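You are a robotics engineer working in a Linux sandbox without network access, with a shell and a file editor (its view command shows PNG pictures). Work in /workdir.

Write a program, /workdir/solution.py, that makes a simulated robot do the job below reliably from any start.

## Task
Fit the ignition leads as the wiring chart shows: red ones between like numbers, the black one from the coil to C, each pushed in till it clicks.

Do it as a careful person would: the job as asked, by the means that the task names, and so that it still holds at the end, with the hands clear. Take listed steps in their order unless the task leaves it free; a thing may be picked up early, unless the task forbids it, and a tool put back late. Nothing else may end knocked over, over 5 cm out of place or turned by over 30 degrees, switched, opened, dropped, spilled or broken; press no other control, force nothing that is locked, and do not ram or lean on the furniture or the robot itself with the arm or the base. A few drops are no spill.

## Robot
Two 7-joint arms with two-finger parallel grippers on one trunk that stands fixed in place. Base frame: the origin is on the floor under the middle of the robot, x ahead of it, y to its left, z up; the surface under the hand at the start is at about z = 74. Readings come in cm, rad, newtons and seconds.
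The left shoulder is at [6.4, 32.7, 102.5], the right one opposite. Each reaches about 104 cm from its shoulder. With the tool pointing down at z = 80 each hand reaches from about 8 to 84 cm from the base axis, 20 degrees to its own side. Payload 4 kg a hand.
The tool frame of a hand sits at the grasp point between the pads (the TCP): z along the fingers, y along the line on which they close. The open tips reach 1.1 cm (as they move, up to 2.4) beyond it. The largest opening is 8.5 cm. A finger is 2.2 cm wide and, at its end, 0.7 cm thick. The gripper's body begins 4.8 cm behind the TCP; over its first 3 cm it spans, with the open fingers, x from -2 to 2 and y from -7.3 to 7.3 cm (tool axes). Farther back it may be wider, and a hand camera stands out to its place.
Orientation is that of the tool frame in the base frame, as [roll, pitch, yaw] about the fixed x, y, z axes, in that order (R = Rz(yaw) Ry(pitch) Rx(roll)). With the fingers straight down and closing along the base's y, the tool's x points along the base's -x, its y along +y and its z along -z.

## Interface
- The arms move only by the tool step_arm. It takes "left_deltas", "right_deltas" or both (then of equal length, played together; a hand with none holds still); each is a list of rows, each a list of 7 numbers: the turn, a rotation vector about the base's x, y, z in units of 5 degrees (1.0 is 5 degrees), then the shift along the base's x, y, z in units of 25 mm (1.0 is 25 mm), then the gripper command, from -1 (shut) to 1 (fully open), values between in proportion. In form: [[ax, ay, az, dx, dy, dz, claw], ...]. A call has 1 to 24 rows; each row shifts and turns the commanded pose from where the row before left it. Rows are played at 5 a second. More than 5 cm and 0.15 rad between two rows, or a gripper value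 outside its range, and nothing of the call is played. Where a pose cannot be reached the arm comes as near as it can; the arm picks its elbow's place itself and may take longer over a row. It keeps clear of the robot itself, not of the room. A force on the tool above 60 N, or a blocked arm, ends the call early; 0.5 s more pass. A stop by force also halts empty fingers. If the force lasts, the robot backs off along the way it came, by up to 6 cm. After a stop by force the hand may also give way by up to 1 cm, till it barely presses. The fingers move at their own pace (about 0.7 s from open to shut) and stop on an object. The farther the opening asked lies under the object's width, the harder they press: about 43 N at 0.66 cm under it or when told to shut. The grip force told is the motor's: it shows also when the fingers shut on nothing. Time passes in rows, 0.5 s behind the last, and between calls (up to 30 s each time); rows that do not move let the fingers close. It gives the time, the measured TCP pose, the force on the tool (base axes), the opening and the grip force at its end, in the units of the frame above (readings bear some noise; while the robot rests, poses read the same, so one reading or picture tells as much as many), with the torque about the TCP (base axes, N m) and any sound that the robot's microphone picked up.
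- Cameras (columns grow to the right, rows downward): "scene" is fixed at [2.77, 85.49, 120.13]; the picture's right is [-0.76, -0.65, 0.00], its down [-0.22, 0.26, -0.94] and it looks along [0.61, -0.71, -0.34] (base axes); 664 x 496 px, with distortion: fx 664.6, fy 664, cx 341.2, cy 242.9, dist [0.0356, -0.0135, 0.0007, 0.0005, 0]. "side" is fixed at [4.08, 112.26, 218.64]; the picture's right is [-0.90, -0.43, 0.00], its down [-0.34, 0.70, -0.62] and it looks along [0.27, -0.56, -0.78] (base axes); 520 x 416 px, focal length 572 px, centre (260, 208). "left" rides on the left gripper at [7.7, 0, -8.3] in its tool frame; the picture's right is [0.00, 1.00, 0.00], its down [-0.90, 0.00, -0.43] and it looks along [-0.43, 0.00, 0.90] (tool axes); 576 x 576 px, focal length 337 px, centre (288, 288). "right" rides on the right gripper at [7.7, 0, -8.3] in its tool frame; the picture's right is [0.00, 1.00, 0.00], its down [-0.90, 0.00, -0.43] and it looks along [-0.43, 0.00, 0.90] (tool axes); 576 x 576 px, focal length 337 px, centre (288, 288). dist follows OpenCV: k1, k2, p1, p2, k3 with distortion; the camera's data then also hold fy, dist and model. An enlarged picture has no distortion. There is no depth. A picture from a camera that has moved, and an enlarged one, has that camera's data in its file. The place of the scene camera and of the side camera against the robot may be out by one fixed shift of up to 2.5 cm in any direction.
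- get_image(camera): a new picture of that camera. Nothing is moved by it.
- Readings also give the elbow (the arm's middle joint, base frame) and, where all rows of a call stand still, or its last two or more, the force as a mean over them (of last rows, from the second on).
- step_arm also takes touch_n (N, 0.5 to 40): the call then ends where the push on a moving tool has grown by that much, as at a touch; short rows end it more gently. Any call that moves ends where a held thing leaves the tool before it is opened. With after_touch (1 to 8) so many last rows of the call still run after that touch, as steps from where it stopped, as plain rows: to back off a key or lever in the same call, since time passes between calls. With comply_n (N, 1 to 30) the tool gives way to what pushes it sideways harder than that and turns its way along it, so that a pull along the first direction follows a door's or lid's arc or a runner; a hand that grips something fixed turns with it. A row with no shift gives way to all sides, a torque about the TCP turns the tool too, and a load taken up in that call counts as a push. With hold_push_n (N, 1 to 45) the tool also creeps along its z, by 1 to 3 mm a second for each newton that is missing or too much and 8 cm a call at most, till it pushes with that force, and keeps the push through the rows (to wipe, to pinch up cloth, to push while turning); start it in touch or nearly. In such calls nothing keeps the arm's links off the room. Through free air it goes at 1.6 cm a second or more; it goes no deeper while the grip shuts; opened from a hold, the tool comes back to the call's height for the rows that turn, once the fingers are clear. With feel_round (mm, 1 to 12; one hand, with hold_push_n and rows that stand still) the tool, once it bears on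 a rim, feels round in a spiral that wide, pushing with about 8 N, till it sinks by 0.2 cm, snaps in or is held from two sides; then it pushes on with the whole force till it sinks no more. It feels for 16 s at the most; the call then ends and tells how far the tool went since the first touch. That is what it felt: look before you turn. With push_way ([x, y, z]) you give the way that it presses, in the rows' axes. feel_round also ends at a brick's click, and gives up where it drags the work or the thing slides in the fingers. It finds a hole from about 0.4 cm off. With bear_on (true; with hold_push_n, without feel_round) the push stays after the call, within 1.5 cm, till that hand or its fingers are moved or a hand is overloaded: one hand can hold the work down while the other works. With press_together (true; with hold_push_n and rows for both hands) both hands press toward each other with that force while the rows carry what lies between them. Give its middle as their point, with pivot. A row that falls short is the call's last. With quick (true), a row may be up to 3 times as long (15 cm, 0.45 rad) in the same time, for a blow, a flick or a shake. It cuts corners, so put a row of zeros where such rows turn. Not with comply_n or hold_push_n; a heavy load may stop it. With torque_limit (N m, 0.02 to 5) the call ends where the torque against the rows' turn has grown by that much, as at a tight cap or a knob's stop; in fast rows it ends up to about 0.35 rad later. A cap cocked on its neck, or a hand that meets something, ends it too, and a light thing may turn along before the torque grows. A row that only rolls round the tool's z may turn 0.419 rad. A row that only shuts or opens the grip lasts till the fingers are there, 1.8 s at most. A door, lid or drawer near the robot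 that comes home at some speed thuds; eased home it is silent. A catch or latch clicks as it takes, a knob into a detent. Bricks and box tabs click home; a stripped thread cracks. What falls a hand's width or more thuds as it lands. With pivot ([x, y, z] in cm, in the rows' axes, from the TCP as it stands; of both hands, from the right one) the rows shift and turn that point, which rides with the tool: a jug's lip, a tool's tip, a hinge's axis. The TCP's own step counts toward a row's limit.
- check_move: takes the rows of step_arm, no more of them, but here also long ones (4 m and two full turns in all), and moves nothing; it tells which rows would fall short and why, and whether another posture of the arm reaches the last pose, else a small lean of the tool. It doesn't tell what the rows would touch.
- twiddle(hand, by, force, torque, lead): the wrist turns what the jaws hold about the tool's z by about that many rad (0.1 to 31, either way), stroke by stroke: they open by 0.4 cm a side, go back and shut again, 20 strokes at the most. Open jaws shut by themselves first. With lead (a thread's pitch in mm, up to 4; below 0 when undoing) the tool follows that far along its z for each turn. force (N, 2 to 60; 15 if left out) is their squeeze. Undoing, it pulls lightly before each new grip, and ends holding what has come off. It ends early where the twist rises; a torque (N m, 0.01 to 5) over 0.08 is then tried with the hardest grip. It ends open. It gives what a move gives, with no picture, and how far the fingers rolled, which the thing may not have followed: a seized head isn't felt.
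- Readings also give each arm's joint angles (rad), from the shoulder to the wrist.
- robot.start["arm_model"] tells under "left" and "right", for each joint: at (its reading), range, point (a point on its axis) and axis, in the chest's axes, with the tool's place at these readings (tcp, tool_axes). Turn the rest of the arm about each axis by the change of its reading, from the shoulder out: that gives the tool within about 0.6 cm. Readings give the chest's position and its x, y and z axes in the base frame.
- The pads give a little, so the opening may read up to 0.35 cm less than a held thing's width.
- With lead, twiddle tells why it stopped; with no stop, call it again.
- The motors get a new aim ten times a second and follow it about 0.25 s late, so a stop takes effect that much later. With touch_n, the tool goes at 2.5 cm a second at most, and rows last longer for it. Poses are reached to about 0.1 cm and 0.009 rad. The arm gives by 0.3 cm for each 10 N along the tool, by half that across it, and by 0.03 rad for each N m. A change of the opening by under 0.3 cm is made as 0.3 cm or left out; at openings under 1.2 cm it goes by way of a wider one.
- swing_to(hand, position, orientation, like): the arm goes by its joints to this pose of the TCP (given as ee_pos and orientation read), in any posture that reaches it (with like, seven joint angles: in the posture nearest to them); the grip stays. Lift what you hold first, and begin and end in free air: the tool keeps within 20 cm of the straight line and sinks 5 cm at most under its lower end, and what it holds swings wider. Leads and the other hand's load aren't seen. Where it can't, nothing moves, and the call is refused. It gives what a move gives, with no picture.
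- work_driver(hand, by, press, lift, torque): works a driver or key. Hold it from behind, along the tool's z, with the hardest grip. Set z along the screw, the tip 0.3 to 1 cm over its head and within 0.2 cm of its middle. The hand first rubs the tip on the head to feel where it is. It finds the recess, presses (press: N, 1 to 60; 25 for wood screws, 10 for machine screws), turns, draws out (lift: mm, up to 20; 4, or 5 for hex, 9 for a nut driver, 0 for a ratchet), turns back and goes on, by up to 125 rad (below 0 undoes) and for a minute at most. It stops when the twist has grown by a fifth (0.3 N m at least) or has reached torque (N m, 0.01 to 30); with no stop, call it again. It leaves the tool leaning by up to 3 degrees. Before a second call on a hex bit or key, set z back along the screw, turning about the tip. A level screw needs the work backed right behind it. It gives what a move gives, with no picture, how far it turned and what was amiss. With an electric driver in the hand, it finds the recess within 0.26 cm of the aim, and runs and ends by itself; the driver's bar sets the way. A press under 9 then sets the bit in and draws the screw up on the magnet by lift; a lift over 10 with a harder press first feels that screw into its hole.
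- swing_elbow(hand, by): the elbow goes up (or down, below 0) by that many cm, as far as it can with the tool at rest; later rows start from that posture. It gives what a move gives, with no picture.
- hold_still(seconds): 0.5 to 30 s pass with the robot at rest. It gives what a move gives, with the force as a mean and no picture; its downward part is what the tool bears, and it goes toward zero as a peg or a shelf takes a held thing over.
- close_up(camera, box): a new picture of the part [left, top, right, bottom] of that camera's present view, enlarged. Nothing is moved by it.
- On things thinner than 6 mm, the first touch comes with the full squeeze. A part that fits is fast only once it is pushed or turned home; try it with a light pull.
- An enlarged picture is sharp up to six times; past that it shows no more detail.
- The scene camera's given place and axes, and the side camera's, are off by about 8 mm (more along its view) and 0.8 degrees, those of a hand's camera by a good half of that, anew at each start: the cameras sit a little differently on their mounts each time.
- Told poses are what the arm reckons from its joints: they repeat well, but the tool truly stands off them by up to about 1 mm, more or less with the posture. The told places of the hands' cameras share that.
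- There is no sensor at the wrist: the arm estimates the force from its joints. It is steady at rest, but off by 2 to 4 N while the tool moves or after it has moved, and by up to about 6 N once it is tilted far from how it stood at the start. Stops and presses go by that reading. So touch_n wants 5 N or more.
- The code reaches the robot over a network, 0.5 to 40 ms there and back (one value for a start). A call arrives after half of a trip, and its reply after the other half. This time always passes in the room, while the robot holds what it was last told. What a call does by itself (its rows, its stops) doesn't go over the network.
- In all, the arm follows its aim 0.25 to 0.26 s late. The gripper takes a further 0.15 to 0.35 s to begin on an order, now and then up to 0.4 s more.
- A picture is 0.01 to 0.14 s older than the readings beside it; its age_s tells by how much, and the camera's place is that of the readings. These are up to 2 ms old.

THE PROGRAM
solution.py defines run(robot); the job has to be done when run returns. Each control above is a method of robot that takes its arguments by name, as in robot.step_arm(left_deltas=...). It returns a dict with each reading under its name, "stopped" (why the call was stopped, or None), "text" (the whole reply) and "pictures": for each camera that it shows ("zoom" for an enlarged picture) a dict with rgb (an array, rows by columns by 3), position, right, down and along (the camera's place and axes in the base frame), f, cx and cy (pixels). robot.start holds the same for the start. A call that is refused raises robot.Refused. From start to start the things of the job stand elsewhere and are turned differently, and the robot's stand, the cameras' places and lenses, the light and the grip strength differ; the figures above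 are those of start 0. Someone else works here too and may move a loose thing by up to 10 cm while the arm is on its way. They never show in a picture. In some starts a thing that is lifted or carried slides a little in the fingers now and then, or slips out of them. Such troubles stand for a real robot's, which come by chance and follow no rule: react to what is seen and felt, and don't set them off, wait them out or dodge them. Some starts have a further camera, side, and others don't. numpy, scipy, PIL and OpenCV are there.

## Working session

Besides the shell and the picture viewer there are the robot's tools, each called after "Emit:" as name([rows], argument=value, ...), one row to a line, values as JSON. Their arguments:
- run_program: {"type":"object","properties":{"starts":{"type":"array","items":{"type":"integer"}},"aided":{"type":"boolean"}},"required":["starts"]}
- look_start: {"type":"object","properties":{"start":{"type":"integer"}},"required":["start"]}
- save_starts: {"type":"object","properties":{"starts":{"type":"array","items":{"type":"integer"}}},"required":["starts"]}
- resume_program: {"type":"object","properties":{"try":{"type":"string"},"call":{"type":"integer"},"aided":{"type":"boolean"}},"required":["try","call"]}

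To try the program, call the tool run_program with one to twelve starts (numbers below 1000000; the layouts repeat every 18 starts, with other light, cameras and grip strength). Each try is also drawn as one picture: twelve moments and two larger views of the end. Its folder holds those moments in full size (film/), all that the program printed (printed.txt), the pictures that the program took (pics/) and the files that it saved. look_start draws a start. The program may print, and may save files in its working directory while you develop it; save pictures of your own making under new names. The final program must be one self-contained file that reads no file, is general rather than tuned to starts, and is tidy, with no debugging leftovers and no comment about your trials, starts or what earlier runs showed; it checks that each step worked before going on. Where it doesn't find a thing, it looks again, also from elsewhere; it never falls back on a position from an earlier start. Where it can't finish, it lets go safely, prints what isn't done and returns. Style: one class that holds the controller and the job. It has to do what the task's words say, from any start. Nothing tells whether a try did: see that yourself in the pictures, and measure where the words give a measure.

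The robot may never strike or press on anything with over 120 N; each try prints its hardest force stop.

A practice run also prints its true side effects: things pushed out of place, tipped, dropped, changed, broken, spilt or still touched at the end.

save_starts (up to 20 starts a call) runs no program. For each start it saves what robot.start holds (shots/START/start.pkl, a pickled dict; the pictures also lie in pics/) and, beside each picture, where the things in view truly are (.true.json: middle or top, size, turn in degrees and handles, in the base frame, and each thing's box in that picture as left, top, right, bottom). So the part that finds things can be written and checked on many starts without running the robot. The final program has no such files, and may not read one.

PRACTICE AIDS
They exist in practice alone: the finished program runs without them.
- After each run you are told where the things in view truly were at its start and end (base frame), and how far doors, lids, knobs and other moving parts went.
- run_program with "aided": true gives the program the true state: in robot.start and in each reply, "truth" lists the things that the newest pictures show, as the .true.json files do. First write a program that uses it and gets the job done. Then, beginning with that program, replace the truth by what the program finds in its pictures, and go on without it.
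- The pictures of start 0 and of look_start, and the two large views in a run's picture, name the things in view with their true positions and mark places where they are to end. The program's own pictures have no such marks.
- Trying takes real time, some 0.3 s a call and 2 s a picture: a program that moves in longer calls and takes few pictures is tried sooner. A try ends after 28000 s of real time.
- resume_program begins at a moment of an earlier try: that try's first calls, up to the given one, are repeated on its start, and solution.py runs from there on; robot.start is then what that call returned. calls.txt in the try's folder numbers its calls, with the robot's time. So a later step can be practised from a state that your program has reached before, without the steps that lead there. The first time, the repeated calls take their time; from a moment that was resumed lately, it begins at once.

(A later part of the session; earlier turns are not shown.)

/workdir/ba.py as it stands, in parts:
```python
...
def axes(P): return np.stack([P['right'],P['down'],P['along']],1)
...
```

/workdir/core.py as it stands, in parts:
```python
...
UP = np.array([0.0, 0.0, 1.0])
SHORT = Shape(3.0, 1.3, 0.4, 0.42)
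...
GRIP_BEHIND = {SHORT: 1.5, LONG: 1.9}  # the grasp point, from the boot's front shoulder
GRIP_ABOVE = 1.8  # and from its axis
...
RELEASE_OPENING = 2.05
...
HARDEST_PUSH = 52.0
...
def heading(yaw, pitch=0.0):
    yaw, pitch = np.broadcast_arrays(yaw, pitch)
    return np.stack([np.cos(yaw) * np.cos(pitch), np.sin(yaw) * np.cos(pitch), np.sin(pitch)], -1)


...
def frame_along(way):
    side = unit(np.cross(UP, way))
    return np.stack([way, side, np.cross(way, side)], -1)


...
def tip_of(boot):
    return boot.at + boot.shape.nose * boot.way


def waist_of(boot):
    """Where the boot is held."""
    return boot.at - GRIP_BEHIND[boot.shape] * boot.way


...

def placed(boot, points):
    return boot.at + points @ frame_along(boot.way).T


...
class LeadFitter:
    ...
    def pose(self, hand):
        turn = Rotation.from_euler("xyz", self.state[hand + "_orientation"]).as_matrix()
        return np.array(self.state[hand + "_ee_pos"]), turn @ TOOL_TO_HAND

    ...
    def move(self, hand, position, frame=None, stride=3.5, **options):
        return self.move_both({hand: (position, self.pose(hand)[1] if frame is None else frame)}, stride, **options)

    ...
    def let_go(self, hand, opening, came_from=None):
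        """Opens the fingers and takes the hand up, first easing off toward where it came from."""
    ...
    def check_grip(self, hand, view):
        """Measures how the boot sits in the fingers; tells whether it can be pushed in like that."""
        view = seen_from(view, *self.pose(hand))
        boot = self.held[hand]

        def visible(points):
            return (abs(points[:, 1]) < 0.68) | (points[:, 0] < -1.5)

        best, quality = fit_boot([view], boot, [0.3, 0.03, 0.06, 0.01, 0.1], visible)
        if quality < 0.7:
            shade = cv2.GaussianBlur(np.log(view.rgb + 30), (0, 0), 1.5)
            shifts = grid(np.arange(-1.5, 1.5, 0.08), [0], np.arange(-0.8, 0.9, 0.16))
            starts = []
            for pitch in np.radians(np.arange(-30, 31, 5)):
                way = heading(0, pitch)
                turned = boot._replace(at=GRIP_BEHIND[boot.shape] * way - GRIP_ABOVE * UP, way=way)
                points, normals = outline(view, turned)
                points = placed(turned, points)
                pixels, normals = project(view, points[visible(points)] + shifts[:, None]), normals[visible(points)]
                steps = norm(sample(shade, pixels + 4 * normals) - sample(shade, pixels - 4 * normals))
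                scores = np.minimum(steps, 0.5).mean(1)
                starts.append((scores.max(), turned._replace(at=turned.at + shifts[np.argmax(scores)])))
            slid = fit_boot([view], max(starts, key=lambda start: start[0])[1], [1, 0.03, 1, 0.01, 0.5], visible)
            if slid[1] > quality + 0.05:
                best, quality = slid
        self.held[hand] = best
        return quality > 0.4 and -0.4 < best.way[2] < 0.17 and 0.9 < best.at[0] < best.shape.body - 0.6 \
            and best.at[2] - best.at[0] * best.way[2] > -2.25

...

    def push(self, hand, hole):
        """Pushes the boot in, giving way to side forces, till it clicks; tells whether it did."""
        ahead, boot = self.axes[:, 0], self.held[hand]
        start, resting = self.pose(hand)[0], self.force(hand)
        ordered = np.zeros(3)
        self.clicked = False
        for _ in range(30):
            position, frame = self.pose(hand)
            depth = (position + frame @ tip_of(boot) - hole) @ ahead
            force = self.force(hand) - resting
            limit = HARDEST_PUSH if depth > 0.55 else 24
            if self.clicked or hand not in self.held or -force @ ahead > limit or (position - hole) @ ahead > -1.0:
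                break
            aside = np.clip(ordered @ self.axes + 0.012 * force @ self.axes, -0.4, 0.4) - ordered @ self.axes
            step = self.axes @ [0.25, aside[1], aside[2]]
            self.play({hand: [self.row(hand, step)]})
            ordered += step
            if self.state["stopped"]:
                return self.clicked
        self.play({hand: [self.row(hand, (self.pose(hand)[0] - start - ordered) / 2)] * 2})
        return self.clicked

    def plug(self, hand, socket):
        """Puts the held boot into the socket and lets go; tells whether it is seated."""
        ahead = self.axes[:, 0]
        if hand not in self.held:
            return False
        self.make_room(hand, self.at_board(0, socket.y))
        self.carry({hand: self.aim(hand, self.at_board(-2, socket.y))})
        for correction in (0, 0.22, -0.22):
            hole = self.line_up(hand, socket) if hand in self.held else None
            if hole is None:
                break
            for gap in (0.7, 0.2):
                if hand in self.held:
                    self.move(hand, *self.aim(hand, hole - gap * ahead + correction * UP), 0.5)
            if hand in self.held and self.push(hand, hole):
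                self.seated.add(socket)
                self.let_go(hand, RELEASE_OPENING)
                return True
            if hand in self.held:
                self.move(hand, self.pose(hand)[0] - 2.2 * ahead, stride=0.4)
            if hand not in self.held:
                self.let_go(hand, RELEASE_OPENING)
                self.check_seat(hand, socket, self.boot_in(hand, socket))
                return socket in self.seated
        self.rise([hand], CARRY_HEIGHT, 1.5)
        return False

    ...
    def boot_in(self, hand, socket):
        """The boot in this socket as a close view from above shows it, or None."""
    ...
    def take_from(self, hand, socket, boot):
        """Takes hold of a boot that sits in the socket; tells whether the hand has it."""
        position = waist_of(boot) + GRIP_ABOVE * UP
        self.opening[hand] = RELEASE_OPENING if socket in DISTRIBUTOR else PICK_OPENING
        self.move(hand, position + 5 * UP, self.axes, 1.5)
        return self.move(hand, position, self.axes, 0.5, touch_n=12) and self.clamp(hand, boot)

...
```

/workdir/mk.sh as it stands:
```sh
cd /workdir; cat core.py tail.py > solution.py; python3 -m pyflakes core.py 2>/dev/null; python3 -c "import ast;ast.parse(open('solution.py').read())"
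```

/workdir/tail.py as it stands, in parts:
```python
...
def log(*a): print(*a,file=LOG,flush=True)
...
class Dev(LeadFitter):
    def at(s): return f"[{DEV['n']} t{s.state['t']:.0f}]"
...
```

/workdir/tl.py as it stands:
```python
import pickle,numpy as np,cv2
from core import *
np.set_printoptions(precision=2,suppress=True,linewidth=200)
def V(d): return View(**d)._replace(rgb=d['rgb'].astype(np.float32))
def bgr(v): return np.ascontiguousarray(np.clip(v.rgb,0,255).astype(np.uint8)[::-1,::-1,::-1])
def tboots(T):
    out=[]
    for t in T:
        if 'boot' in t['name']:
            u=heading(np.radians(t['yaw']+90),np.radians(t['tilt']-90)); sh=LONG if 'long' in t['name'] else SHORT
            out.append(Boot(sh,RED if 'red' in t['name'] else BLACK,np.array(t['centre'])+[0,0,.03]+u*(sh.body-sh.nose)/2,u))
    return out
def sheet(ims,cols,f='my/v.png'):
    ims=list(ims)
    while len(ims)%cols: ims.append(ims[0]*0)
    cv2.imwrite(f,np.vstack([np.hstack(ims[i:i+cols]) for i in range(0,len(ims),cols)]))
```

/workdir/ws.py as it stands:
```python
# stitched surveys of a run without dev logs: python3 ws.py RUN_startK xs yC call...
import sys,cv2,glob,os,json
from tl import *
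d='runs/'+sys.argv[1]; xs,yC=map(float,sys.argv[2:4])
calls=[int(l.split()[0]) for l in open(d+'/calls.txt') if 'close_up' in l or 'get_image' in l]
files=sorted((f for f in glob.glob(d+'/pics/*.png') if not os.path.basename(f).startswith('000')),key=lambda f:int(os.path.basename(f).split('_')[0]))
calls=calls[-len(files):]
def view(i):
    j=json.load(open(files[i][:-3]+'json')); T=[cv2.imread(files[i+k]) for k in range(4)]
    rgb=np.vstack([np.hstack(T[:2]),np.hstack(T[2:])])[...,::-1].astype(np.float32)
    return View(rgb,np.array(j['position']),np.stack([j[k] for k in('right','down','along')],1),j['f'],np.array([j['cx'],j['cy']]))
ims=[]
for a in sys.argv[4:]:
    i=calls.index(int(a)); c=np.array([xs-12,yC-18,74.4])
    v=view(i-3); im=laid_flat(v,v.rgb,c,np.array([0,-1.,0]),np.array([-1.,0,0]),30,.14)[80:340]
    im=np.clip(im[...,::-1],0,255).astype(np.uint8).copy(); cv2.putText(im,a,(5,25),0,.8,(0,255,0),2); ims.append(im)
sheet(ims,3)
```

```bash
cd /workdir && grep "MISSED" runs/0*/log.txt | sed 's/  */ /g; s/runs.//; s/.log.txt//' | cut -c1-110; grep -h "push ok" runs/0*/log.txt | grep -o 'maxF [0-9]*' | awk '{h[int($2/3)*3]++} END{for(k in h) print k,h[k]}' | sort -n | tr '\n' ';'; echo; grep "push ok" runs/0*/log.txt | grep -E 'maxF (3[3-9]|[45][0-9])' | sed 's/  */ /g; s/runs.//; s/.log.txt//; s/push ok hole//' | awk '{o=""; for(i=1;i<=NF;i++) if(i<18||i>NF-9) o=o" "$i; print o}' | cut -c1-200
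```

```text
012_start1: [254 t253] push MISSED hole [0. 0. 0.] maxF 45 end [ 1.1 0.06 -0.16] [-5.8 0.3 2.2] -0.0:5 0.1:4 0
012_start1: [281 t274] push MISSED hole [-0.01 0.02 -0.02] maxF 45 end [ 0.93 0. -0.21] [-6.2 -0.6 0.1] 0.0:3 
012_start1: [308 t294] push MISSED hole [-0.04 0.01 -0.05] maxF 46 end [ 0.81 0.02 -0.22] [-6.3 0.9 1.5] -0.0:
016_start19: [1057 t1152] push MISSED hole [ -0. -12. 0.] maxF 42 end [ 1.37 0.04 -0.25] [-3. 0.1 -2.4] 1.0:5 
021_start104: [168 t175] push MISSED hole [ 0.03 -32.23 0.03] maxF 26 end [ 0.22 -0.01 0.02] [-3.6 1.2 -1.2] 0
024_start111: [569 t598] push MISSED hole [ 0. -12. 0.] maxF 40 end [ 1.21 0.06 -0.18] [-2.8 2. 1.8] 1.1:6 1.2
025_start119: [710 t797] push MISSED hole [ 0.01 -12.01 0.01] maxF 43 end [ 1.49 -0.05 -0.73] [-2.5 1.9 3.6] 0
025_start119: [1128 t1290] push MISSED hole [ 0. -9. 0.] maxF 44 end [ 1.43 -0.04 -0.13] [-6.1 2.4 4.3] 1.1:6 
6 1;9 9;12 93;15 83;18 80;21 81;24 61;27 15;30 12;33 12;36 12;39 3;42 2;45 1;
 011_start7: [267 t289] [ -0.01 -20.25 -0.02] maxF 33 end [ 2.02 0.02 -0.04] [-0.1 1.5 0.6] 1.4:11 1.4:15 1.5:19 1.5:21 1.6:25 1.6:30 1.6:33 2.1:30 2.0:0
 011_start7: [343 t367] [ 0. -38.22 0. ] maxF 33 end [ 2.04 -0. -0.11] [-5. 0.4 1.4:12 1.5:16 1.5:21 1.5:24 1.6:28 1.7:27 1.8:30 2.0:33 2.0:5
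 012_start0: [276 t301] [ 0.04 -32.12 0.06] maxF 42 end [ 2. -0.02 -0.16] [-1.1 2.8 -1.9] 1.4:30 1.5:32 1.5:34 1.6:38 1.7:41 1.8:41 1.8:41 1.9:42 2.0:1
 012_start1: [165 t171] [ 0.01 -20.25 0.01] maxF 34 end [ 2.01 -0. -0.08] [-2.2 1. -4.6] 1.4:16 1.5:19 1.4:20 1.5:25 1.5:28 1.5:31 1.5:34 2.0:30 2.0:2
 012_start10: [200 t221] [ -0.01 -26.28 -0.01] maxF 34 end [ 2.13 0.01 -0.16] [ 0. 1.7 1.5:13 1.5:17 1.5:22 1.6:25 1.6:29 1.6:30 1.7:34 2.1:30 2.1:-0
 013_start11: [168 t172] [ 0.01 -32.27 0.01] maxF 37 end [ 2.05 0. -0.13] [-2.8 2.5 -1.5] 1.4:15 1.4:17 1.5:20 1.5:25 1.5:29 1.6:33 1.6:37 2.0:31 2.0:3
 013_start11: [404 t410] [ 0.02 -38.24 0.03] maxF 34 end [ 2.1 -0. -0.05] [-2.1 3. -2.8] 1.4:12 1.5:16 1.5:20 1.6:24 1.6:26 1.6:30 1.7:34 2.1:32 2.1:2
 013_start3: [119 t133] [ 0. -32.17 0. ] maxF 35 end [ 2.13 0.02 -0.15] [ 0.7 1.4:14 1.4:18 1.5:22 1.5:25 1.5:28 1.6:32 1.6:35 2.1:28 2.1:-1
 013_start4: [247 t257] [ 0.03 -20.26 0.04] maxF 38 end [ 2.13 -0. -0.21] [ 0.4 3.3 1.5:23 1.6:26 1.6:30 1.7:32 1.7:35 1.8:36 1.9:38 2.0:38 2.1:-0
 013_start6: [147 t166] [-0.04 -8.94 -0.05] maxF 39 end [ 1.28 -0. -0.02] [-1.3 -5.3 -0.9] -0.0:3 0.7:16 0.8:19 0.8:22 0.9:27 0.9:31 1.0:32 1.1:36 1.2:39 1.3:1
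 014_start12: [599 t605] [ -0.04 -38.16 -0.06] maxF 37 end [ 2.06 -0. -0.01] [-3.2 1. -1.9] 1.4:16 1.5:19 1.5:24 1.6:26 1.6:31 1.7:34 1.7:37 2.1:36 2.1:3
 014_start14: [484 t507] [ 0.02 -38.29 0.02] maxF 33 end [ 2.11 0. -0.1 ] [ 1.1 1.5:12 1.5:14 1.6:17 1.7:21 1.7:26 1.8:27 1.9:31 2.0:33 2.1:-1
 014_start15: [220 t221] [ -0.01 -26.32 -0.01] maxF 34 end [ 2.06 0.04 -0.19] [ 1.9 0.1 1.2:15 1.3:19 1.3:23 1.4:26 1.4:28 1.5:32 1.6:34 2.0:32 2.1:-2
 015_start18: [328 t361] [ 0.01 -20.21 0.01] maxF 35 end [ 2.11 0.01 -0.22] [-0.4 1.7 -1.8] 1.4:17 1.4:19 1.5:22 1.5:26 1.5:27 1.6:32 1.6:35 2.1:31 2.1:0
 016_start19: [891 t981] [ 0.02 -26.27 0.03] maxF 38 end [ 2.15 0. -0.17] [-1.6 -0.1 -3.8] 1.6:24 1.6:27 1.6:32 1.7:35 1.8:36 1.9:36 2.0:37 2.1:38 2.2:2
 016_start23: [196 t200] [ -0.02 -32.28 -0.02] maxF 37 end [ 2.09 -0.02 -0.18] [-0.1 0.2 -2.4] 1.4:18 1.4:20 1.5:24 1.5:28 1.5:32 1.6:34 1.6:37 2.1:32 2.1:0
 016_start26: [338 t359] [ -0.03 -32.26 -0.04] maxF 37 end [ 2.04 -0.04 -0.09] [-0.4 -0.2 -4.7] 1.4:16 1.4:20 1.4:24 1.5:28 1.5:31 1.5:34 1.6:37 2.0:33 2.0:0
 016_start28: [96 t112] [ 0.02 -38.21 0.03] maxF 36 end [ 2.07 0.04 -0.06] [-0.4 2.1 -1. 1.4:11 1.4:17 1.5:22 1.5:26 1.5:29 1.6:32 1.6:36 2.0:32 2.1:0
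 016_start31: [308 t344] [ 0. -38.34 -0. ] maxF 33 end [ 2.07 0.01 -0.11] [ 1.1 1.4:15 1.5:19 1.5:23 1.5:26 1.5:29 1.6:32 1.7:33 2.1:32 2.1:-1
 019_start28: [388 t404] [ 0.02 -32.23 0.03] maxF 40 end [ 2.12 0.02 -0.18] [-1.6 0. 0. 1.4:22 1.4:26 1.5:29 1.5:34 1.5:36 1.6:38 1.6:40 2.1:36 2.1:2
 021_start104: [191 t192] [ 0.03 -32.26 0.04] maxF 39 end [ 2.11 0.01 -0.12] [-0.9 1.3 -8.3] 1.5:16 1.6:18 1.6:22 1.6:26 1.7:30 1.7:34 1.8:36 1.9:39 2.1:1
 021_start104: [431 t467] [ 0.01 -20.24 0.02] maxF 44 end [ 2.1 0.02 -0.21] [-3.6 0. -2.9] 1.6:32 1.6:35 1.7:39 1.7:42 1.8:41 1.8:43 1.9:43 2.0:44 2.1:4
 021_start104: [733 t826] [ 0.02 -2.96 0.05] maxF 45 end [ 1.4 -0.02 -0.11] [-1.5 -1.7 -3.6] 1.0:25 1.0:29 1.0:32 1.1:36 1.1:39 1.2:41 1.3:44 1.4:45 1.4:2
 024_start111: [183 t206] [ -0.01 -26.25 -0.01] maxF 37 end [ 2.16 -0.04 -0.16] [-1.6 -1.8 -2.9] 1.4:16 1.4:20 1.5:23 1.5:27 1.6:30 1.6:34 1.7:37 2.2:30 2.2:2
 024_start111: [419 t449] [ 0. -32.25 0. ] maxF 33 end [ 2.08 0.02 -0.05] [-1.1 2.1 1.4:10 1.4:12 1.5:16 1.5:21 1.6:25 1.6:29 1.6:33 2.1:28 2.1:1
 024_start112: [177 t191] [ 0.02 -20.31 0.04] maxF 36 end [ 2.1 -0.02 -0.24] [ 3.2 1.9 1.5:22 1.5:26 1.6:28 1.6:30 1.7:34 1.8:34 1.9:35 2.0:36 2.1:-3
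 025_start114: [428 t481] [ -0.02 -26.33 -0.04] maxF 36 end [ 2.03 -0. -0.07] [-0.9 2.6 -4.1] 1.5:18 1.5:22 1.5:26 1.6:30 1.6:31 1.7:34 1.8:36 2.0:36 2.0:1
 025_start114: [517 t575] [ -0.01 -38.3 -0.02] maxF 36 end [ 2. 0.01 -0.05] [-3.6 0.6 -0.7] 1.4:12 1.4:16 1.5:19 1.5:24 1.5:28 1.6:32 1.7:36 2.0:32 2.0:4
 025_start119: [543 t600] [ -0.01 -26.29 -0.01] maxF 35 end [ 2.05 -0.03 -0.09] [ 0.9 3.6 1.6:13 1.6:18 1.6:21 1.7:24 1.7:27 1.8:31 1.8:33 1.9:35 2.0:-1
 026_start100: [493 t500] [ 0.02 -32.34 0.02] maxF 36 end [ 2.12 0. -0.14] [-2.2 2.2 -4.7] 1.6:14 1.6:17 1.6:22 1.7:27 1.7:31 1.8:33 1.9:35 2.0:36 2.1:2
```

```bash
cd /workdir && grep -n -A22 -B6 "254 t253" runs/012_start1/log.txt | sed 's/  */ /g' | cut -c1-330; echo; grep -A8 -B4 "710 t797" runs/025_start119/log.txt | sed 's/  */ /g' | cut -c1-300; echo;  grep -A6 -B4 "569 t598" runs/024_start111/log.txt | sed 's/  */ /g' | cut -c1-200
```

```text
22- [203 t206] push ok hole [-0.02 10.72 -0.02] maxF 18 end [ 1.31 0.01 -0.02] [-3.2 -1.1 1.1] 0.1:1 0.2:3 0.4:7 0.6:6 0.7:8 0.8:13 0.9:16 0.9:18 1.3:16 1.3:3
23-[216 t212] survey 0 boots 5 leads 3 seated 5
24-[216 t212] plan c11 d0 K[49.53 32.44 79. ] y0 p0 K[39.65 16.95 74.85] y-45 p0 crowd [2. 1.] under 0.0
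25- [226 t228] pick left OK K[39.87 16.62 74.84] y-43 p-1 [0.83, 0.94] w 1.68 29.6 z 76.63 true K[39.82 16.72 74.8 ] y-43 p0
26- [230 t235] grip ok K[ 1.53 0. -1.79] y0 p-0 -> K[ 1.55 -0.01 -1.81] y0 p-0 [0.85] true K[ 1.45 0.04 -1.78] y-1 p-0
27- ! 254 253.0 ['stops so far: 1', 'stopped in row 1 (left hand): the arm was blocked; the commanded pose is now the measured '] [('left', [47.97, 21.75, 80.92], [-5.8, 0.3, 2.2], 1.68)]
28: [254 t253] push MISSED hole [0. 0. 0.] maxF 45 end [ 1.1 0.06 -0.16] [-5.8 0.3 2.2] -0.0:5 0.1:4 0.3:7 0.3:11 0.4:13 0.7:16 0.8:19 0.8:22 0.8:25 0.8:28 0.9:32 0.9:36 0.9:40 1.0:40 1.1:40 1.1:40 1.2:41 1.1:43 1.1:43 1.1:45 1.1:45 1.1:6
29- ! 255 254.7 ['stops so far: 1'] [('left', [45.92, 21.77, 81.0], [0.6, 1.1, 1.5], 1.68)]
30- ! 256 255.7 ['stops so far: 1'] [('left', [44.67, 21.72, 80.83], [0.7, 1.2, 1.4], 1.68)]
31- [257 t256] grip ok K[ 1.55 -0.01 -1.81] y0 p-0 -> K[ 1.5 0. -1.79] y0 p1 [0.72] true K[ 1.48 -0.01 -1.8 ] y0 p2
32- ! 258 256.9 ['stops so far: 1'] [('left', [45.94, 21.74, 80.94], [-1.4, 1.3, 1.9], 1.68)]
33- ! 259 257.8 ['stops so far: 1'] [('left', [46.59, 21.71, 80.99], [-2.9, 0.0, 1.1], 1.68)]
34- ! 260 258.5 ['stops so far: 1'] [('left', [46.74, 21.72, 80.96], [-2.9, -0.3, 1.8], 1.68)]
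35- ! 261 259.2 ['stops so far: 1'] [('left', [46.75, 21.72, 80.97], [-6.7, -0.5, 2.6], 1.68)]
36- ! 262 259.9 ['stops so far: 1'] [('left', [46.75, 21.73, 80.96], [-9.2, 1.1, 2.9], 1.68)]
37- ! 263 260.6 ['stops so far: 1'] [('left', [46.76, 21.73, 80.95], [-14.2, 1.0, 5.4], 1.68)]
38- ! 264 261.3 ['stops so far: 1'] [('left', [46.77, 21.73, 80.95], [-17.8, 1.3, 4.7], 1.68)]
39- ! 265 262.0 ['stops so far: 1'] [('left', [46.78, 21.73, 80.95], [-23.5, 0.6, 6.0], 1.68)]
40- ! 266 262.7 ['stops so far: 1'] [('left', [47.51, 21.8, 80.74], [-12.5, -1.1, -4.2], 1.68)]
41- ! 267 263.4 ['stops so far: 1'] [('left', [47.54, 21.79, 80.74], [-16.8, -0.2, -1.7], 1.68)]
42- ! 268 264.1 ['stops so far: 1'] [('left', [47.56, 21.79, 80.78], [-20.8, -0.6, -0.5], 1.68)]
43- ! 269 264.8 ['stops so far: 1'] [('left', [47.61, 21.78, 80.78], [-27.4, 0.3, 3.2], 1.68)]
44- ! 270 265.5 ['stops so far: 1'] [('left', [47.67, 21.79, 80.78], [-30.4, 0.8, 2.9], 1.68)]
45- ! 271 266.2 ['stops so far: 1'] [('left', [47.72, 21.78, 80.79], [-33.8, 1.2, 4.0], 1.68)]
46- ! 272 266.9 ['stops so far: 1'] [('left', [47.75, 21.78, 80.8], [-38.0, 1.1, 4.9], 1.68)]
47- ! 273 267.6 ['stops so far: 1'] [('left', [47.8, 21.78, 80.8], [-41.7, 1.2, 4.7], 1.68)]
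48- ! 274 268.4 ['stops so far: 1'] [('left', [47.83, 21.76, 80.81], [-43.3, 2.1, 4.2], 1.68)]
49- ! 275 269.1 ['stops so far: 1'] [('left', [47.85, 21.75, 80.81], [-44.1, 2.6, 4.6], 1.68)]
50- ! 276 269.8 ['stops so far: 1'] [('left', [47.88, 21.74, 80.82], [-43.8, 3.1, 3.1], 1.68)]

 [681 t771] DRAW 2.3 True
 [681 t771] pick left OK S[45.91 2.12 74.84] y23 p-0 [0.91, 0.91] w 1.69 39.4 z 76.86 true S[43.99 1.32 75. ] y22 p0
 [685 t777] grip ok S[ 1.57 0. -1.84] y0 p-0 -> S[ 1.62 -0.04 -1.86] y0 p-4 [0.47, 0.49] true S[ 1.46 -0.32 -1.28] y-41 p44
 ! 710 797.4 ['stopped in row 1 (left hand): the arm was blocked; the commanded pose is now the measured '] [('left', [53.17, 4.77, 80.41], [-2.5, 1.9, 3.6], 1.55)]
 [710 t797] push MISSED hole [ 0.01 -12.01 0.01] maxF 43 end [ 1.49 -0.05 -0.73] [-2.5 1.9 3.6] 0.1:2 0.3:3 0.5:5 0.5:9 0.6:12 0.8:13 0.9:15 0.9:18 1.0:22 1.0:26 1.0:29 1.0:32 1.1:34 1.1:39 1.1:40 1.2:40 1.3:40 1.3:41 1.4:42 1.5:42 1.5:42 1.5:43 1.5:2
 [713 t800] grip BAD S[ 1.62 -0.04 -1.86] y0 p-4 -> S[ 2.49 -0.02 -2.84] y-0 p2 [0.49, 0.68] true S[ 0.72 -0.13 -0.99] y-57 p79
 [714 t802] LAY left [49.36 4.82 85.87] S[48.46 -0.21 74.85] y0 p0
 ! 716 807.4 ['stopped in row 8 (left hand): the force on the tool changed by as much as was asked; the c'] [('left', [47.2, -0.35, 80.16], [-0.5, 3.0, 5.3], 1.55)]
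 [718 t811] FREE left [ -7.2 -17.05 4.04] [-2.2 -0.6 -2.2]
[730 t821] survey 0 boots 8 leads 2 seated 7
[730 t821] plan d9 h38 S[39.65 3.25 74.85] y45 p0 L[ 43.02 -10.16 74.85] y7 p0 crowd [1. 1.] under 0.0
 ! 743 839.5 ['stopped in row 3 (left hand): the force on the tool changed by as much as was asked; the c'] [('left', [38.36, 2.01, 77.07], [-1.4, 2.1, 1.0], 1.66)]
 [745 t840] DRAW 0.2 True

 [543 t574] seat d6 [-0.12 -0.01 -0. ] [0.33, 0.99, 0.3, 0.97, 1.0, 0.34, 0.32, 0.36, 0.3, 0.32, 0.29, 0.18] true [ 0.03 -0.08 -0. ]
 [546 t576] seat d9 [-0.09 -0.02 -0. ] [0.96, 0.98, 0.33, 0.98, 1.0, 0.28, 0.27, 0.3, 0.25, 0.28, 0.15, 0.25] true [ 0.02 -0.06 -0. ]
 [549 t579] seat BAD d12 [-0.15 -0.09 -0. ] [0.96, 0.96, 0.28, 1.0, 0.98, 0.25, 0.38, 0.3, 0.26, 0.26, 0.16, 0.15] true [ 0.02 -0.09 0.01]
 ! 569 597.9 ['stopped in row 1 (left hand): the arm was blocked; the commanded pose is now the measured '] [('left', [63.06, -0.08, 80.99], [-2.8, 2.0, 1.8], 1.63)]
 [569 t598] push MISSED hole [ 0. -12. 0.] maxF 40 end [ 1.21 0.06 -0.18] [-2.8 2. 1.8] 1.1:6 1.2:10 1.1:15 1.2:18 1.2:23 1.1:28 1.1:30 1.1:32 1.1:34 1.2:36 1.2:37 1.2:38 1.2:39 1.2:40 1.2:40 1.2:40 1
 [576 t607] seat h20 [ 0.15 -0.07 -0. ] [1.0, 1.0, 1.0, 0.25, 1.0, 0.24, 0.16, 0.23, 0.53, 0.19, 0.18, 0.14, 0.25, 0.2, 0.2] true [ 0.06 -0.19 -0. ]
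 [578 t608] seat h26 [ 0. 0.04 -0. ] [0.22, 0.96, 0.98, 0.19, 1.0, 1.0, 0.19, 0.27, 0.88, 0.12, 0.24, 0.1, 0.34, 0.22, 0.24] true [ 0.06 -0.19 -0. ]
 [580 t610] seat h32 [-0.02 0.02 -0. ] [0.17, 0.96, 0.98, 0.25, 1.0, 1.0, 0.14, 0.34, 0.29, 0.19, 0.17, 0.23, 0.19, 0.1, 0.18] true [ 0.05 -0.12 -0. ]
 [582 t612] seat h38 [-0.09 -0.1 -0. ] [0.16, 0.96, 0.95, 1.0, 1.0, 0.94, 0.19, 0.27, 0.41, 0.2, 0.11, 0.23, 0.18, 0.14, 0.21] true [ 0.04 -0.12 -0. ]
[592 t615] survey 0 boots 0 leads 0 seated 10
 [594 t620] seat c11 [-0.11 0.04 -0. ] [0.26, 1.0, 0.97, 0.22, 1.0, 1.0, 0.25, 0.15, 0.37, 0.18, 0.16, 0.16] true [ 0.04 -0.09 -0. ]
```

```bash
cd /workdir && grep -v "\['stops so far: [0-9]*'\]" runs/012_start1/log.txt | sed -n '29,45p' | sed 's/  */ /g' | cut -c1-260; grep -h "pick .* OK" runs/0*/log.txt | grep -oE 'w [0-9.]+ [0-9.]+' | awk '{h[int($3/3)*3]++} END{for(k in h) print k,h[k]}' | sort -n | tr '\n' ';'
```

```text
 [257 t256] grip ok K[ 1.55 -0.01 -1.81] y0 p-0 -> K[ 1.5 0. -1.79] y0 p1 [0.72] true K[ 1.48 -0.01 -1.8 ] y0 p2
 ! 281 273.8 ['stops so far: 2', 'stopped in row 1 (left hand): the arm was blocked; the commanded pose is now the measured '] [('left', [47.86, 21.7, 80.84], [-6.2, -0.6, 0.1], 1.68)]
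 [281 t274] push MISSED hole [-0.01 0.02 -0.02] maxF 45 end [ 0.93 0. -0.21] [-6.2 -0.6 0.1] 0.0:3 0.0:7 0.0:9 0.0:14 0.0:18 0.0:24 0.8:12 0.8:17 0.8:21 0.9:27 0.9:30 0.9:34 1.0:38 1.0:42 1.0:43 1.0:44 1.0:44 1.1:44 1.1:45 1.1:45 1.0:45 0.9:6
 [284 t276] grip ok K[ 1.5 0. -1.79] y0 p1 -> K[ 1.46 -0.01 -1.77] y0 p2 [0.79] true K[ 1.44 0.06 -1.72] y-1 p5
 ! 308 294.4 ['stops so far: 3', 'stopped in row 1 (left hand): the arm was blocked; the commanded pose is now the measured '] [('left', [47.79, 21.71, 80.79], [-6.3, 0.9, 1.5], 1.64)]
 [308 t294] push MISSED hole [-0.04 0.01 -0.05] maxF 46 end [ 0.81 0.02 -0.22] [-6.3 0.9 1.5] -0.0:4 0.2:5 0.2:7 0.4:9 0.5:12 0.7:10 0.8:13 0.8:17 0.8:22 0.9:25 0.9:29 0.9:33 1.0:35 1.0:39 1.0:41 1.0:43 1.0:44 1.0:44 1.0:44 1.0:45 1.1:46 0.8:6
 [310 t297] LAY left [45.8 21.68 85.79] K[44.53 22.74 74.85] y-23 p0
[326 t310] survey 0 boots 5 leads 3 seated 5
[326 t310] plan c11 d0 K[49.53 32.44 79. ] y0 p0 K[46.39 21.24 74.85] y-8 p0 crowd [2. 1.03] under 0.0
 ! 335 321.6 ['stops so far: 3', 'stopped in row 4 (left hand): the force on the tool changed by as much as was asked; the c'] [('left', [44.86, 21.45, 78.0], [-2.0, 3.8, 4.0], 2.65)]
 [336 t324] pick left FAILED K[46.36 21.1 74.84] y-10 p1 [0.75, 0.33] w 2.69 0.0 z 91.92 true K[47.23 19.72 74.8 ] y-12 p0
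[345 t325] survey 0 boots 5 leads 3 seated 5
[345 t325] plan c11 d0 K[49.53 32.44 79. ] y0 p0 K[47.36 19.49 74.85] y-15 p0 crowd [2. 3.] under 0.0
 [345 t325] TOW K[47.36 19.49 74.85] y-15 p0 0
 ! 349 335.2 ['stops so far: 3', 'stopped in row 4 (left hand): the force on the tool changed by as much as was asked; the c'] [('left', [41.46, 20.91, 77.2], [-2.0, 0.8, 4.5], 2.73)]
 ! 352 339.8 ['stops so far: 3', 'stopped in row 5 (left hand): the force on the tool changed by as much as was asked; the c'] [('left', [38.43, 21.54, 77.21], [-2.4, -0.2, 4.1], 0.59)]
[365 t346] survey 0 boots 5 leads 2 seated 5
27 11;30 226;33 118;36 144;39 38;42 77;45 4;
```

```bash
cd /workdir && cp core.py core_027.py && grep -h "grip ok" runs/02*/log.txt | grep -oE '\[[0-9., ]+\] true' | tr -d '[],true' | awk '{m=$1; if($2>m)m=$2; h[int(m*10)]++} END{for(k in h) print k,h[k]}' | sort -n | tr '\n' ';' && python3 - <<'E'
s=open('/workdir/core.py').read()
def rep(a,b):
    global s
    assert s.count(a)==1,(s.count(a),a)
    s=s.replace(a,b)
rep('''def placed(boot, points):''','''def well_held(boot):
    """Whether a boot that sits like this in the hand's frame bears the hardest push."""
    return -0.4 < boot.way[2] < 0.17 and boot.at[0] < boot.shape.body - 0.6 \\
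        and boot.at[2] - boot.at[0] * boot.way[2] > -2.25


def placed(boot, points):''')
rep('''"""Measures how the boot sits in the fingers; tells whether it can be pushed in like that."""''','''"""Measures how the boot sits in the fingers; tells whether it can enter a socket like that."""''')
rep("np.radians(np.arange(-30, 31, 5))","np.radians(np.arange(-40, 46, 5))")
rep('''        return quality > 0.4 and -0.4 < best.way[2] < 0.17 and 0.9 < best.at[0] < best.shape.body - 0.6 \\
            and best.at[2] - best.at[0] * best.way[2] > -2.25
''','''        return quality > 0.5 and -0.6 < best.way[2] < 0.45 and tip_of(best)[0] > 1.7
''')
rep('''    def push(self, hand, hole):
        """Pushes the boot in, giving way to side forces, till it clicks; tells whether it did."""
        ahead, boot = self.axes[:, 0], self.held[hand]
        start, resting = self.pose(hand)[0], self.force(hand)
        ordered = np.zeros(3)
        self.clicked = False
        for _ in range(30):
            position, frame = self.pose(hand)
            depth = (position + frame @ tip_of(boot) - hole) @ ahead
            force = self.force(hand) - resting
            limit = HARDEST_PUSH if depth > 0.55 else 24
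            if self.clicked or hand not in self.held or -force @ ahead > limit or (position - hole) @ ahead > -1.0:
                break
''','''    def has_entered(self, hand, hole):
        """Whether the hand holds a boot whose tip is well past the rim of this hole."""
        position, frame = self.pose(hand)
        return hand in self.held and (position + frame @ tip_of(self.held[hand]) - hole) @ self.axes[:, 0] > 0.55

    def push(self, hand, hole):
        """Pushes the boot in, giving way to side forces, till it clicks; tells whether it did."""
        ahead, boot = self.axes[:, 0], self.held[hand]
        start, resting = self.pose(hand)[0], self.force(hand)
        ordered = np.zeros(3)
        self.clicked = False
        for _ in range(30):
            position, frame = self.pose(hand)
            room = min((hole + height * UP - position) @ frame[:, 0] for height in (-1, 2.5))
            force = self.force(hand) - resting
            limit = HARDEST_PUSH if well_held(boot) and self.has_entered(hand, hole) else 24
            if self.clicked or hand not in self.held or -force @ ahead > limit or room < 1:
                break
''')
rep('''    def plug(self, hand, socket):''','''    def take_anew(self, hand, socket, hole):
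        """Leaves a boot that has entered the socket there and takes it squarely; tells if it did."""
        if not self.has_entered(hand, hole):
            return False
        self.let_go(hand, RELEASE_OPENING)
        boot = self.boot_in(hand, socket)
        return boot is not None and self.take_from(hand, socket, boot)

    def plug(self, hand, socket):''')
rep('''            if hand in self.held and self.push(hand, hole):
''','''            clicked = hand in self.held and self.push(hand, hole)
            if clicked or self.take_anew(hand, socket, hole) and self.push(hand, hole):
''')
open('/workdir/core.py','w').write(s)
E
cat > hack3.py <<'E'

class Dev(Dev):
    rng=None
    def clamp(s,h,b):
        s.rng=s.rng or np.random.default_rng(int(abs(s.origin[1])*1000))
        if b.at[2]<77:
            p,F=s.pose(h); a=s.rng.choice([-.42,-.33,-.24,.3,.5,0]); G=F@frame_along(heading(0,a)); dx=s.rng.uniform(-.6,.6)*(1.8 if a==0 else 1)
            if b.shape==SHORT: dx*=.7
            s.move(h,waist_of(b)+dx*b.way+(GRIP_ABOVE+abs(a)*.6+(.45 if a==0 else 0))*G[:,2],G,.5,touch_n=10); log('   HACK',h,a,'%.2f'%dx)
        return super().clamp(h,b)
    def plug(s,h,k):
        if h in s.held: b=s.held[h]; s.held[h]=b._replace(at=np.array([GRIP_BEHIND[b.shape],0,-GRIP_ABOVE]),way=np.array([1.,0,0]))
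        return super().plug(h,k)
E
sh mk.sh; cat hack3.py >> solution.py
```

```text
4 1;7 3;8 3;9 71;10 101;
```

Emit:
run_program(starts=[200,206], aided=true)

```text
start 200: the program ran to its end; ended at 1006 s after 921 calls; force stops 0; side effects: none; picture: runs/028_start200/film.png
truly, at the start (base frame, cm): coil lead middle [29.4, 31.7, 74.4]; short black lead boot middle [40.2, 31.9, 74.8], turned -120.0 degrees; short black lead boot middle [34.6, 22.2, 74.8], turned -120.0 degrees; plug lead middle [31.5, 0.5, 74.4]; short red lead boot middle [42.7, 6.9, 74.8], turned -85.0 degrees; long red lead boot middle [43.3, -4.3, 74.8], turned -85.0 degrees; plug lead middle [34.2, -2.6, 74.6]; short red lead boot middle [46.5, 1.5, 74.8], turned -95.0 degrees; long red lead boot middle [44.6, -9.6, 74.8], turned -95.0 degrees; plug lead middle [32.3, -15.9, 74.4]; short red lead boot middle [45.1, -17.8, 74.8], turned -123.0 degrees; long red lead boot middle [38.5, -27.0, 74.8], turned -123.0 degrees; plug lead middle [41.9, -42.9, 74.4]; short red lead boot middle [51.1, -33.8, 74.8], turned -70.0 degrees; long red lead boot middle [54.5, -44.4, 74.8], turned -70.0 degrees
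truly, at the end (base frame, cm): coil lead middle [44.4, 17.2, 77.9]; short black lead boot middle [53.6, 22.5, 79.0], turned -90.0 degrees; short black lead boot middle [53.6, 11.8, 79.0], turned -91.0 degrees; plug lead middle [42.7, 0.9, 76.9]; short red lead boot middle [53.6, 8.8, 79.0], turned -90.0 degrees; long red lead boot middle [53.2, -8.4, 79.0], turned -90.0 degrees; plug lead middle [42.2, -7.4, 77.0]; short red lead boot middle [53.6, -0.2, 79.0], turned -90.0 degrees; long red lead boot middle [53.2, -14.5, 79.0], turned -91.0 degrees; plug lead middle [43.9, -7.3, 77.5]; short red lead boot middle [53.6, 5.8, 79.0], turned -89.0 degrees; long red lead boot middle [53.2, -20.4, 79.0], turned -91.0 degrees; plug lead middle [44.5, -11.8, 78.5]; short red lead boot middle [53.6, 2.8, 79.0], turned -87.0 degrees; long red lead boot middle [53.2, -26.5, 79.0], turned -91.0 degrees; wiring chart middle [81.7, -6.7, 87.3], turned -91.0 degrees

start 206: the program ran to its end; ended at 1172 s after 1191 calls; force stops 0; side effects: none; picture: runs/028_start206/film.png
truly, at the start (base frame, cm): coil lead middle [45.4, 46.1, 74.4]; short black lead boot middle [56.2, 46.9, 74.8], turned -117.0 degrees; short black lead boot middle [51.2, 36.9, 74.8], turned -117.0 degrees; plug lead middle [34.9, 29.7, 74.4]; short red lead boot middle [47.7, 30.2, 74.8], turned -112.0 degrees; long red lead boot middle [43.1, 20.0, 74.8], turned -112.0 degrees; plug lead middle [40.8, 15.4, 74.7]; short red lead boot middle [52.0, 20.4, 74.8], turned -87.0 degrees; long red lead boot middle [52.1, 9.2, 74.8], turned -87.0 degrees; plug lead middle [43.0, -6.4, 74.4]; short red lead boot middle [54.7, -0.9, 74.8], turned -89.0 degrees; long red lead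 boot middle [54.3, -12.1, 74.8], turned -89.0 degrees; plug lead middle [45.0, -26.4, 74.4]; short red lead boot middle [54.5, -17.7, 74.8], turned -72.0 degrees; long red lead boot middle [57.6, -28.5, 74.8], turned -72.0 degrees
truly, at the end (base frame, cm): coil lead middle [49.4, 32.3, 78.1]; short black lead boot middle [58.6, 37.6, 79.0], turned -92.0 degrees; short black lead boot middle [58.6, 26.8, 79.0], turned -90.0 degrees; plug lead middle [47.3, 15.2, 77.6]; short red lead boot middle [58.6, 23.8, 79.0], turned -88.0 degrees; long red lead boot middle [58.1, 6.5, 78.9], turned -91.0 degrees; plug lead middle [48.8, 8.2, 77.7]; short red lead boot middle [58.6, 20.8, 79.0], turned -88.0 degrees; long red lead boot middle [58.2, -5.4, 79.0], turned -91.0 degrees; plug lead middle [47.2, 7.9, 77.3]; short red lead boot middle [58.6, 14.8, 79.0], turned -89.0 degrees; long red lead boot middle [58.2, 0.5, 79.0], turned -90.0 degrees; plug lead middle [37.8, -38.7, 74.4]; short red lead boot middle [40.7, -27.4, 74.8], turned -44.0 degrees; long red lead boot middle [49.0, -31.8, 74.8], turned -37.0 degrees
Not done: no boot is home in the distributor socket at y = -9 cm on the board.
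Not done: no boot is home in the head socket at y = -38 cm on the board.
```

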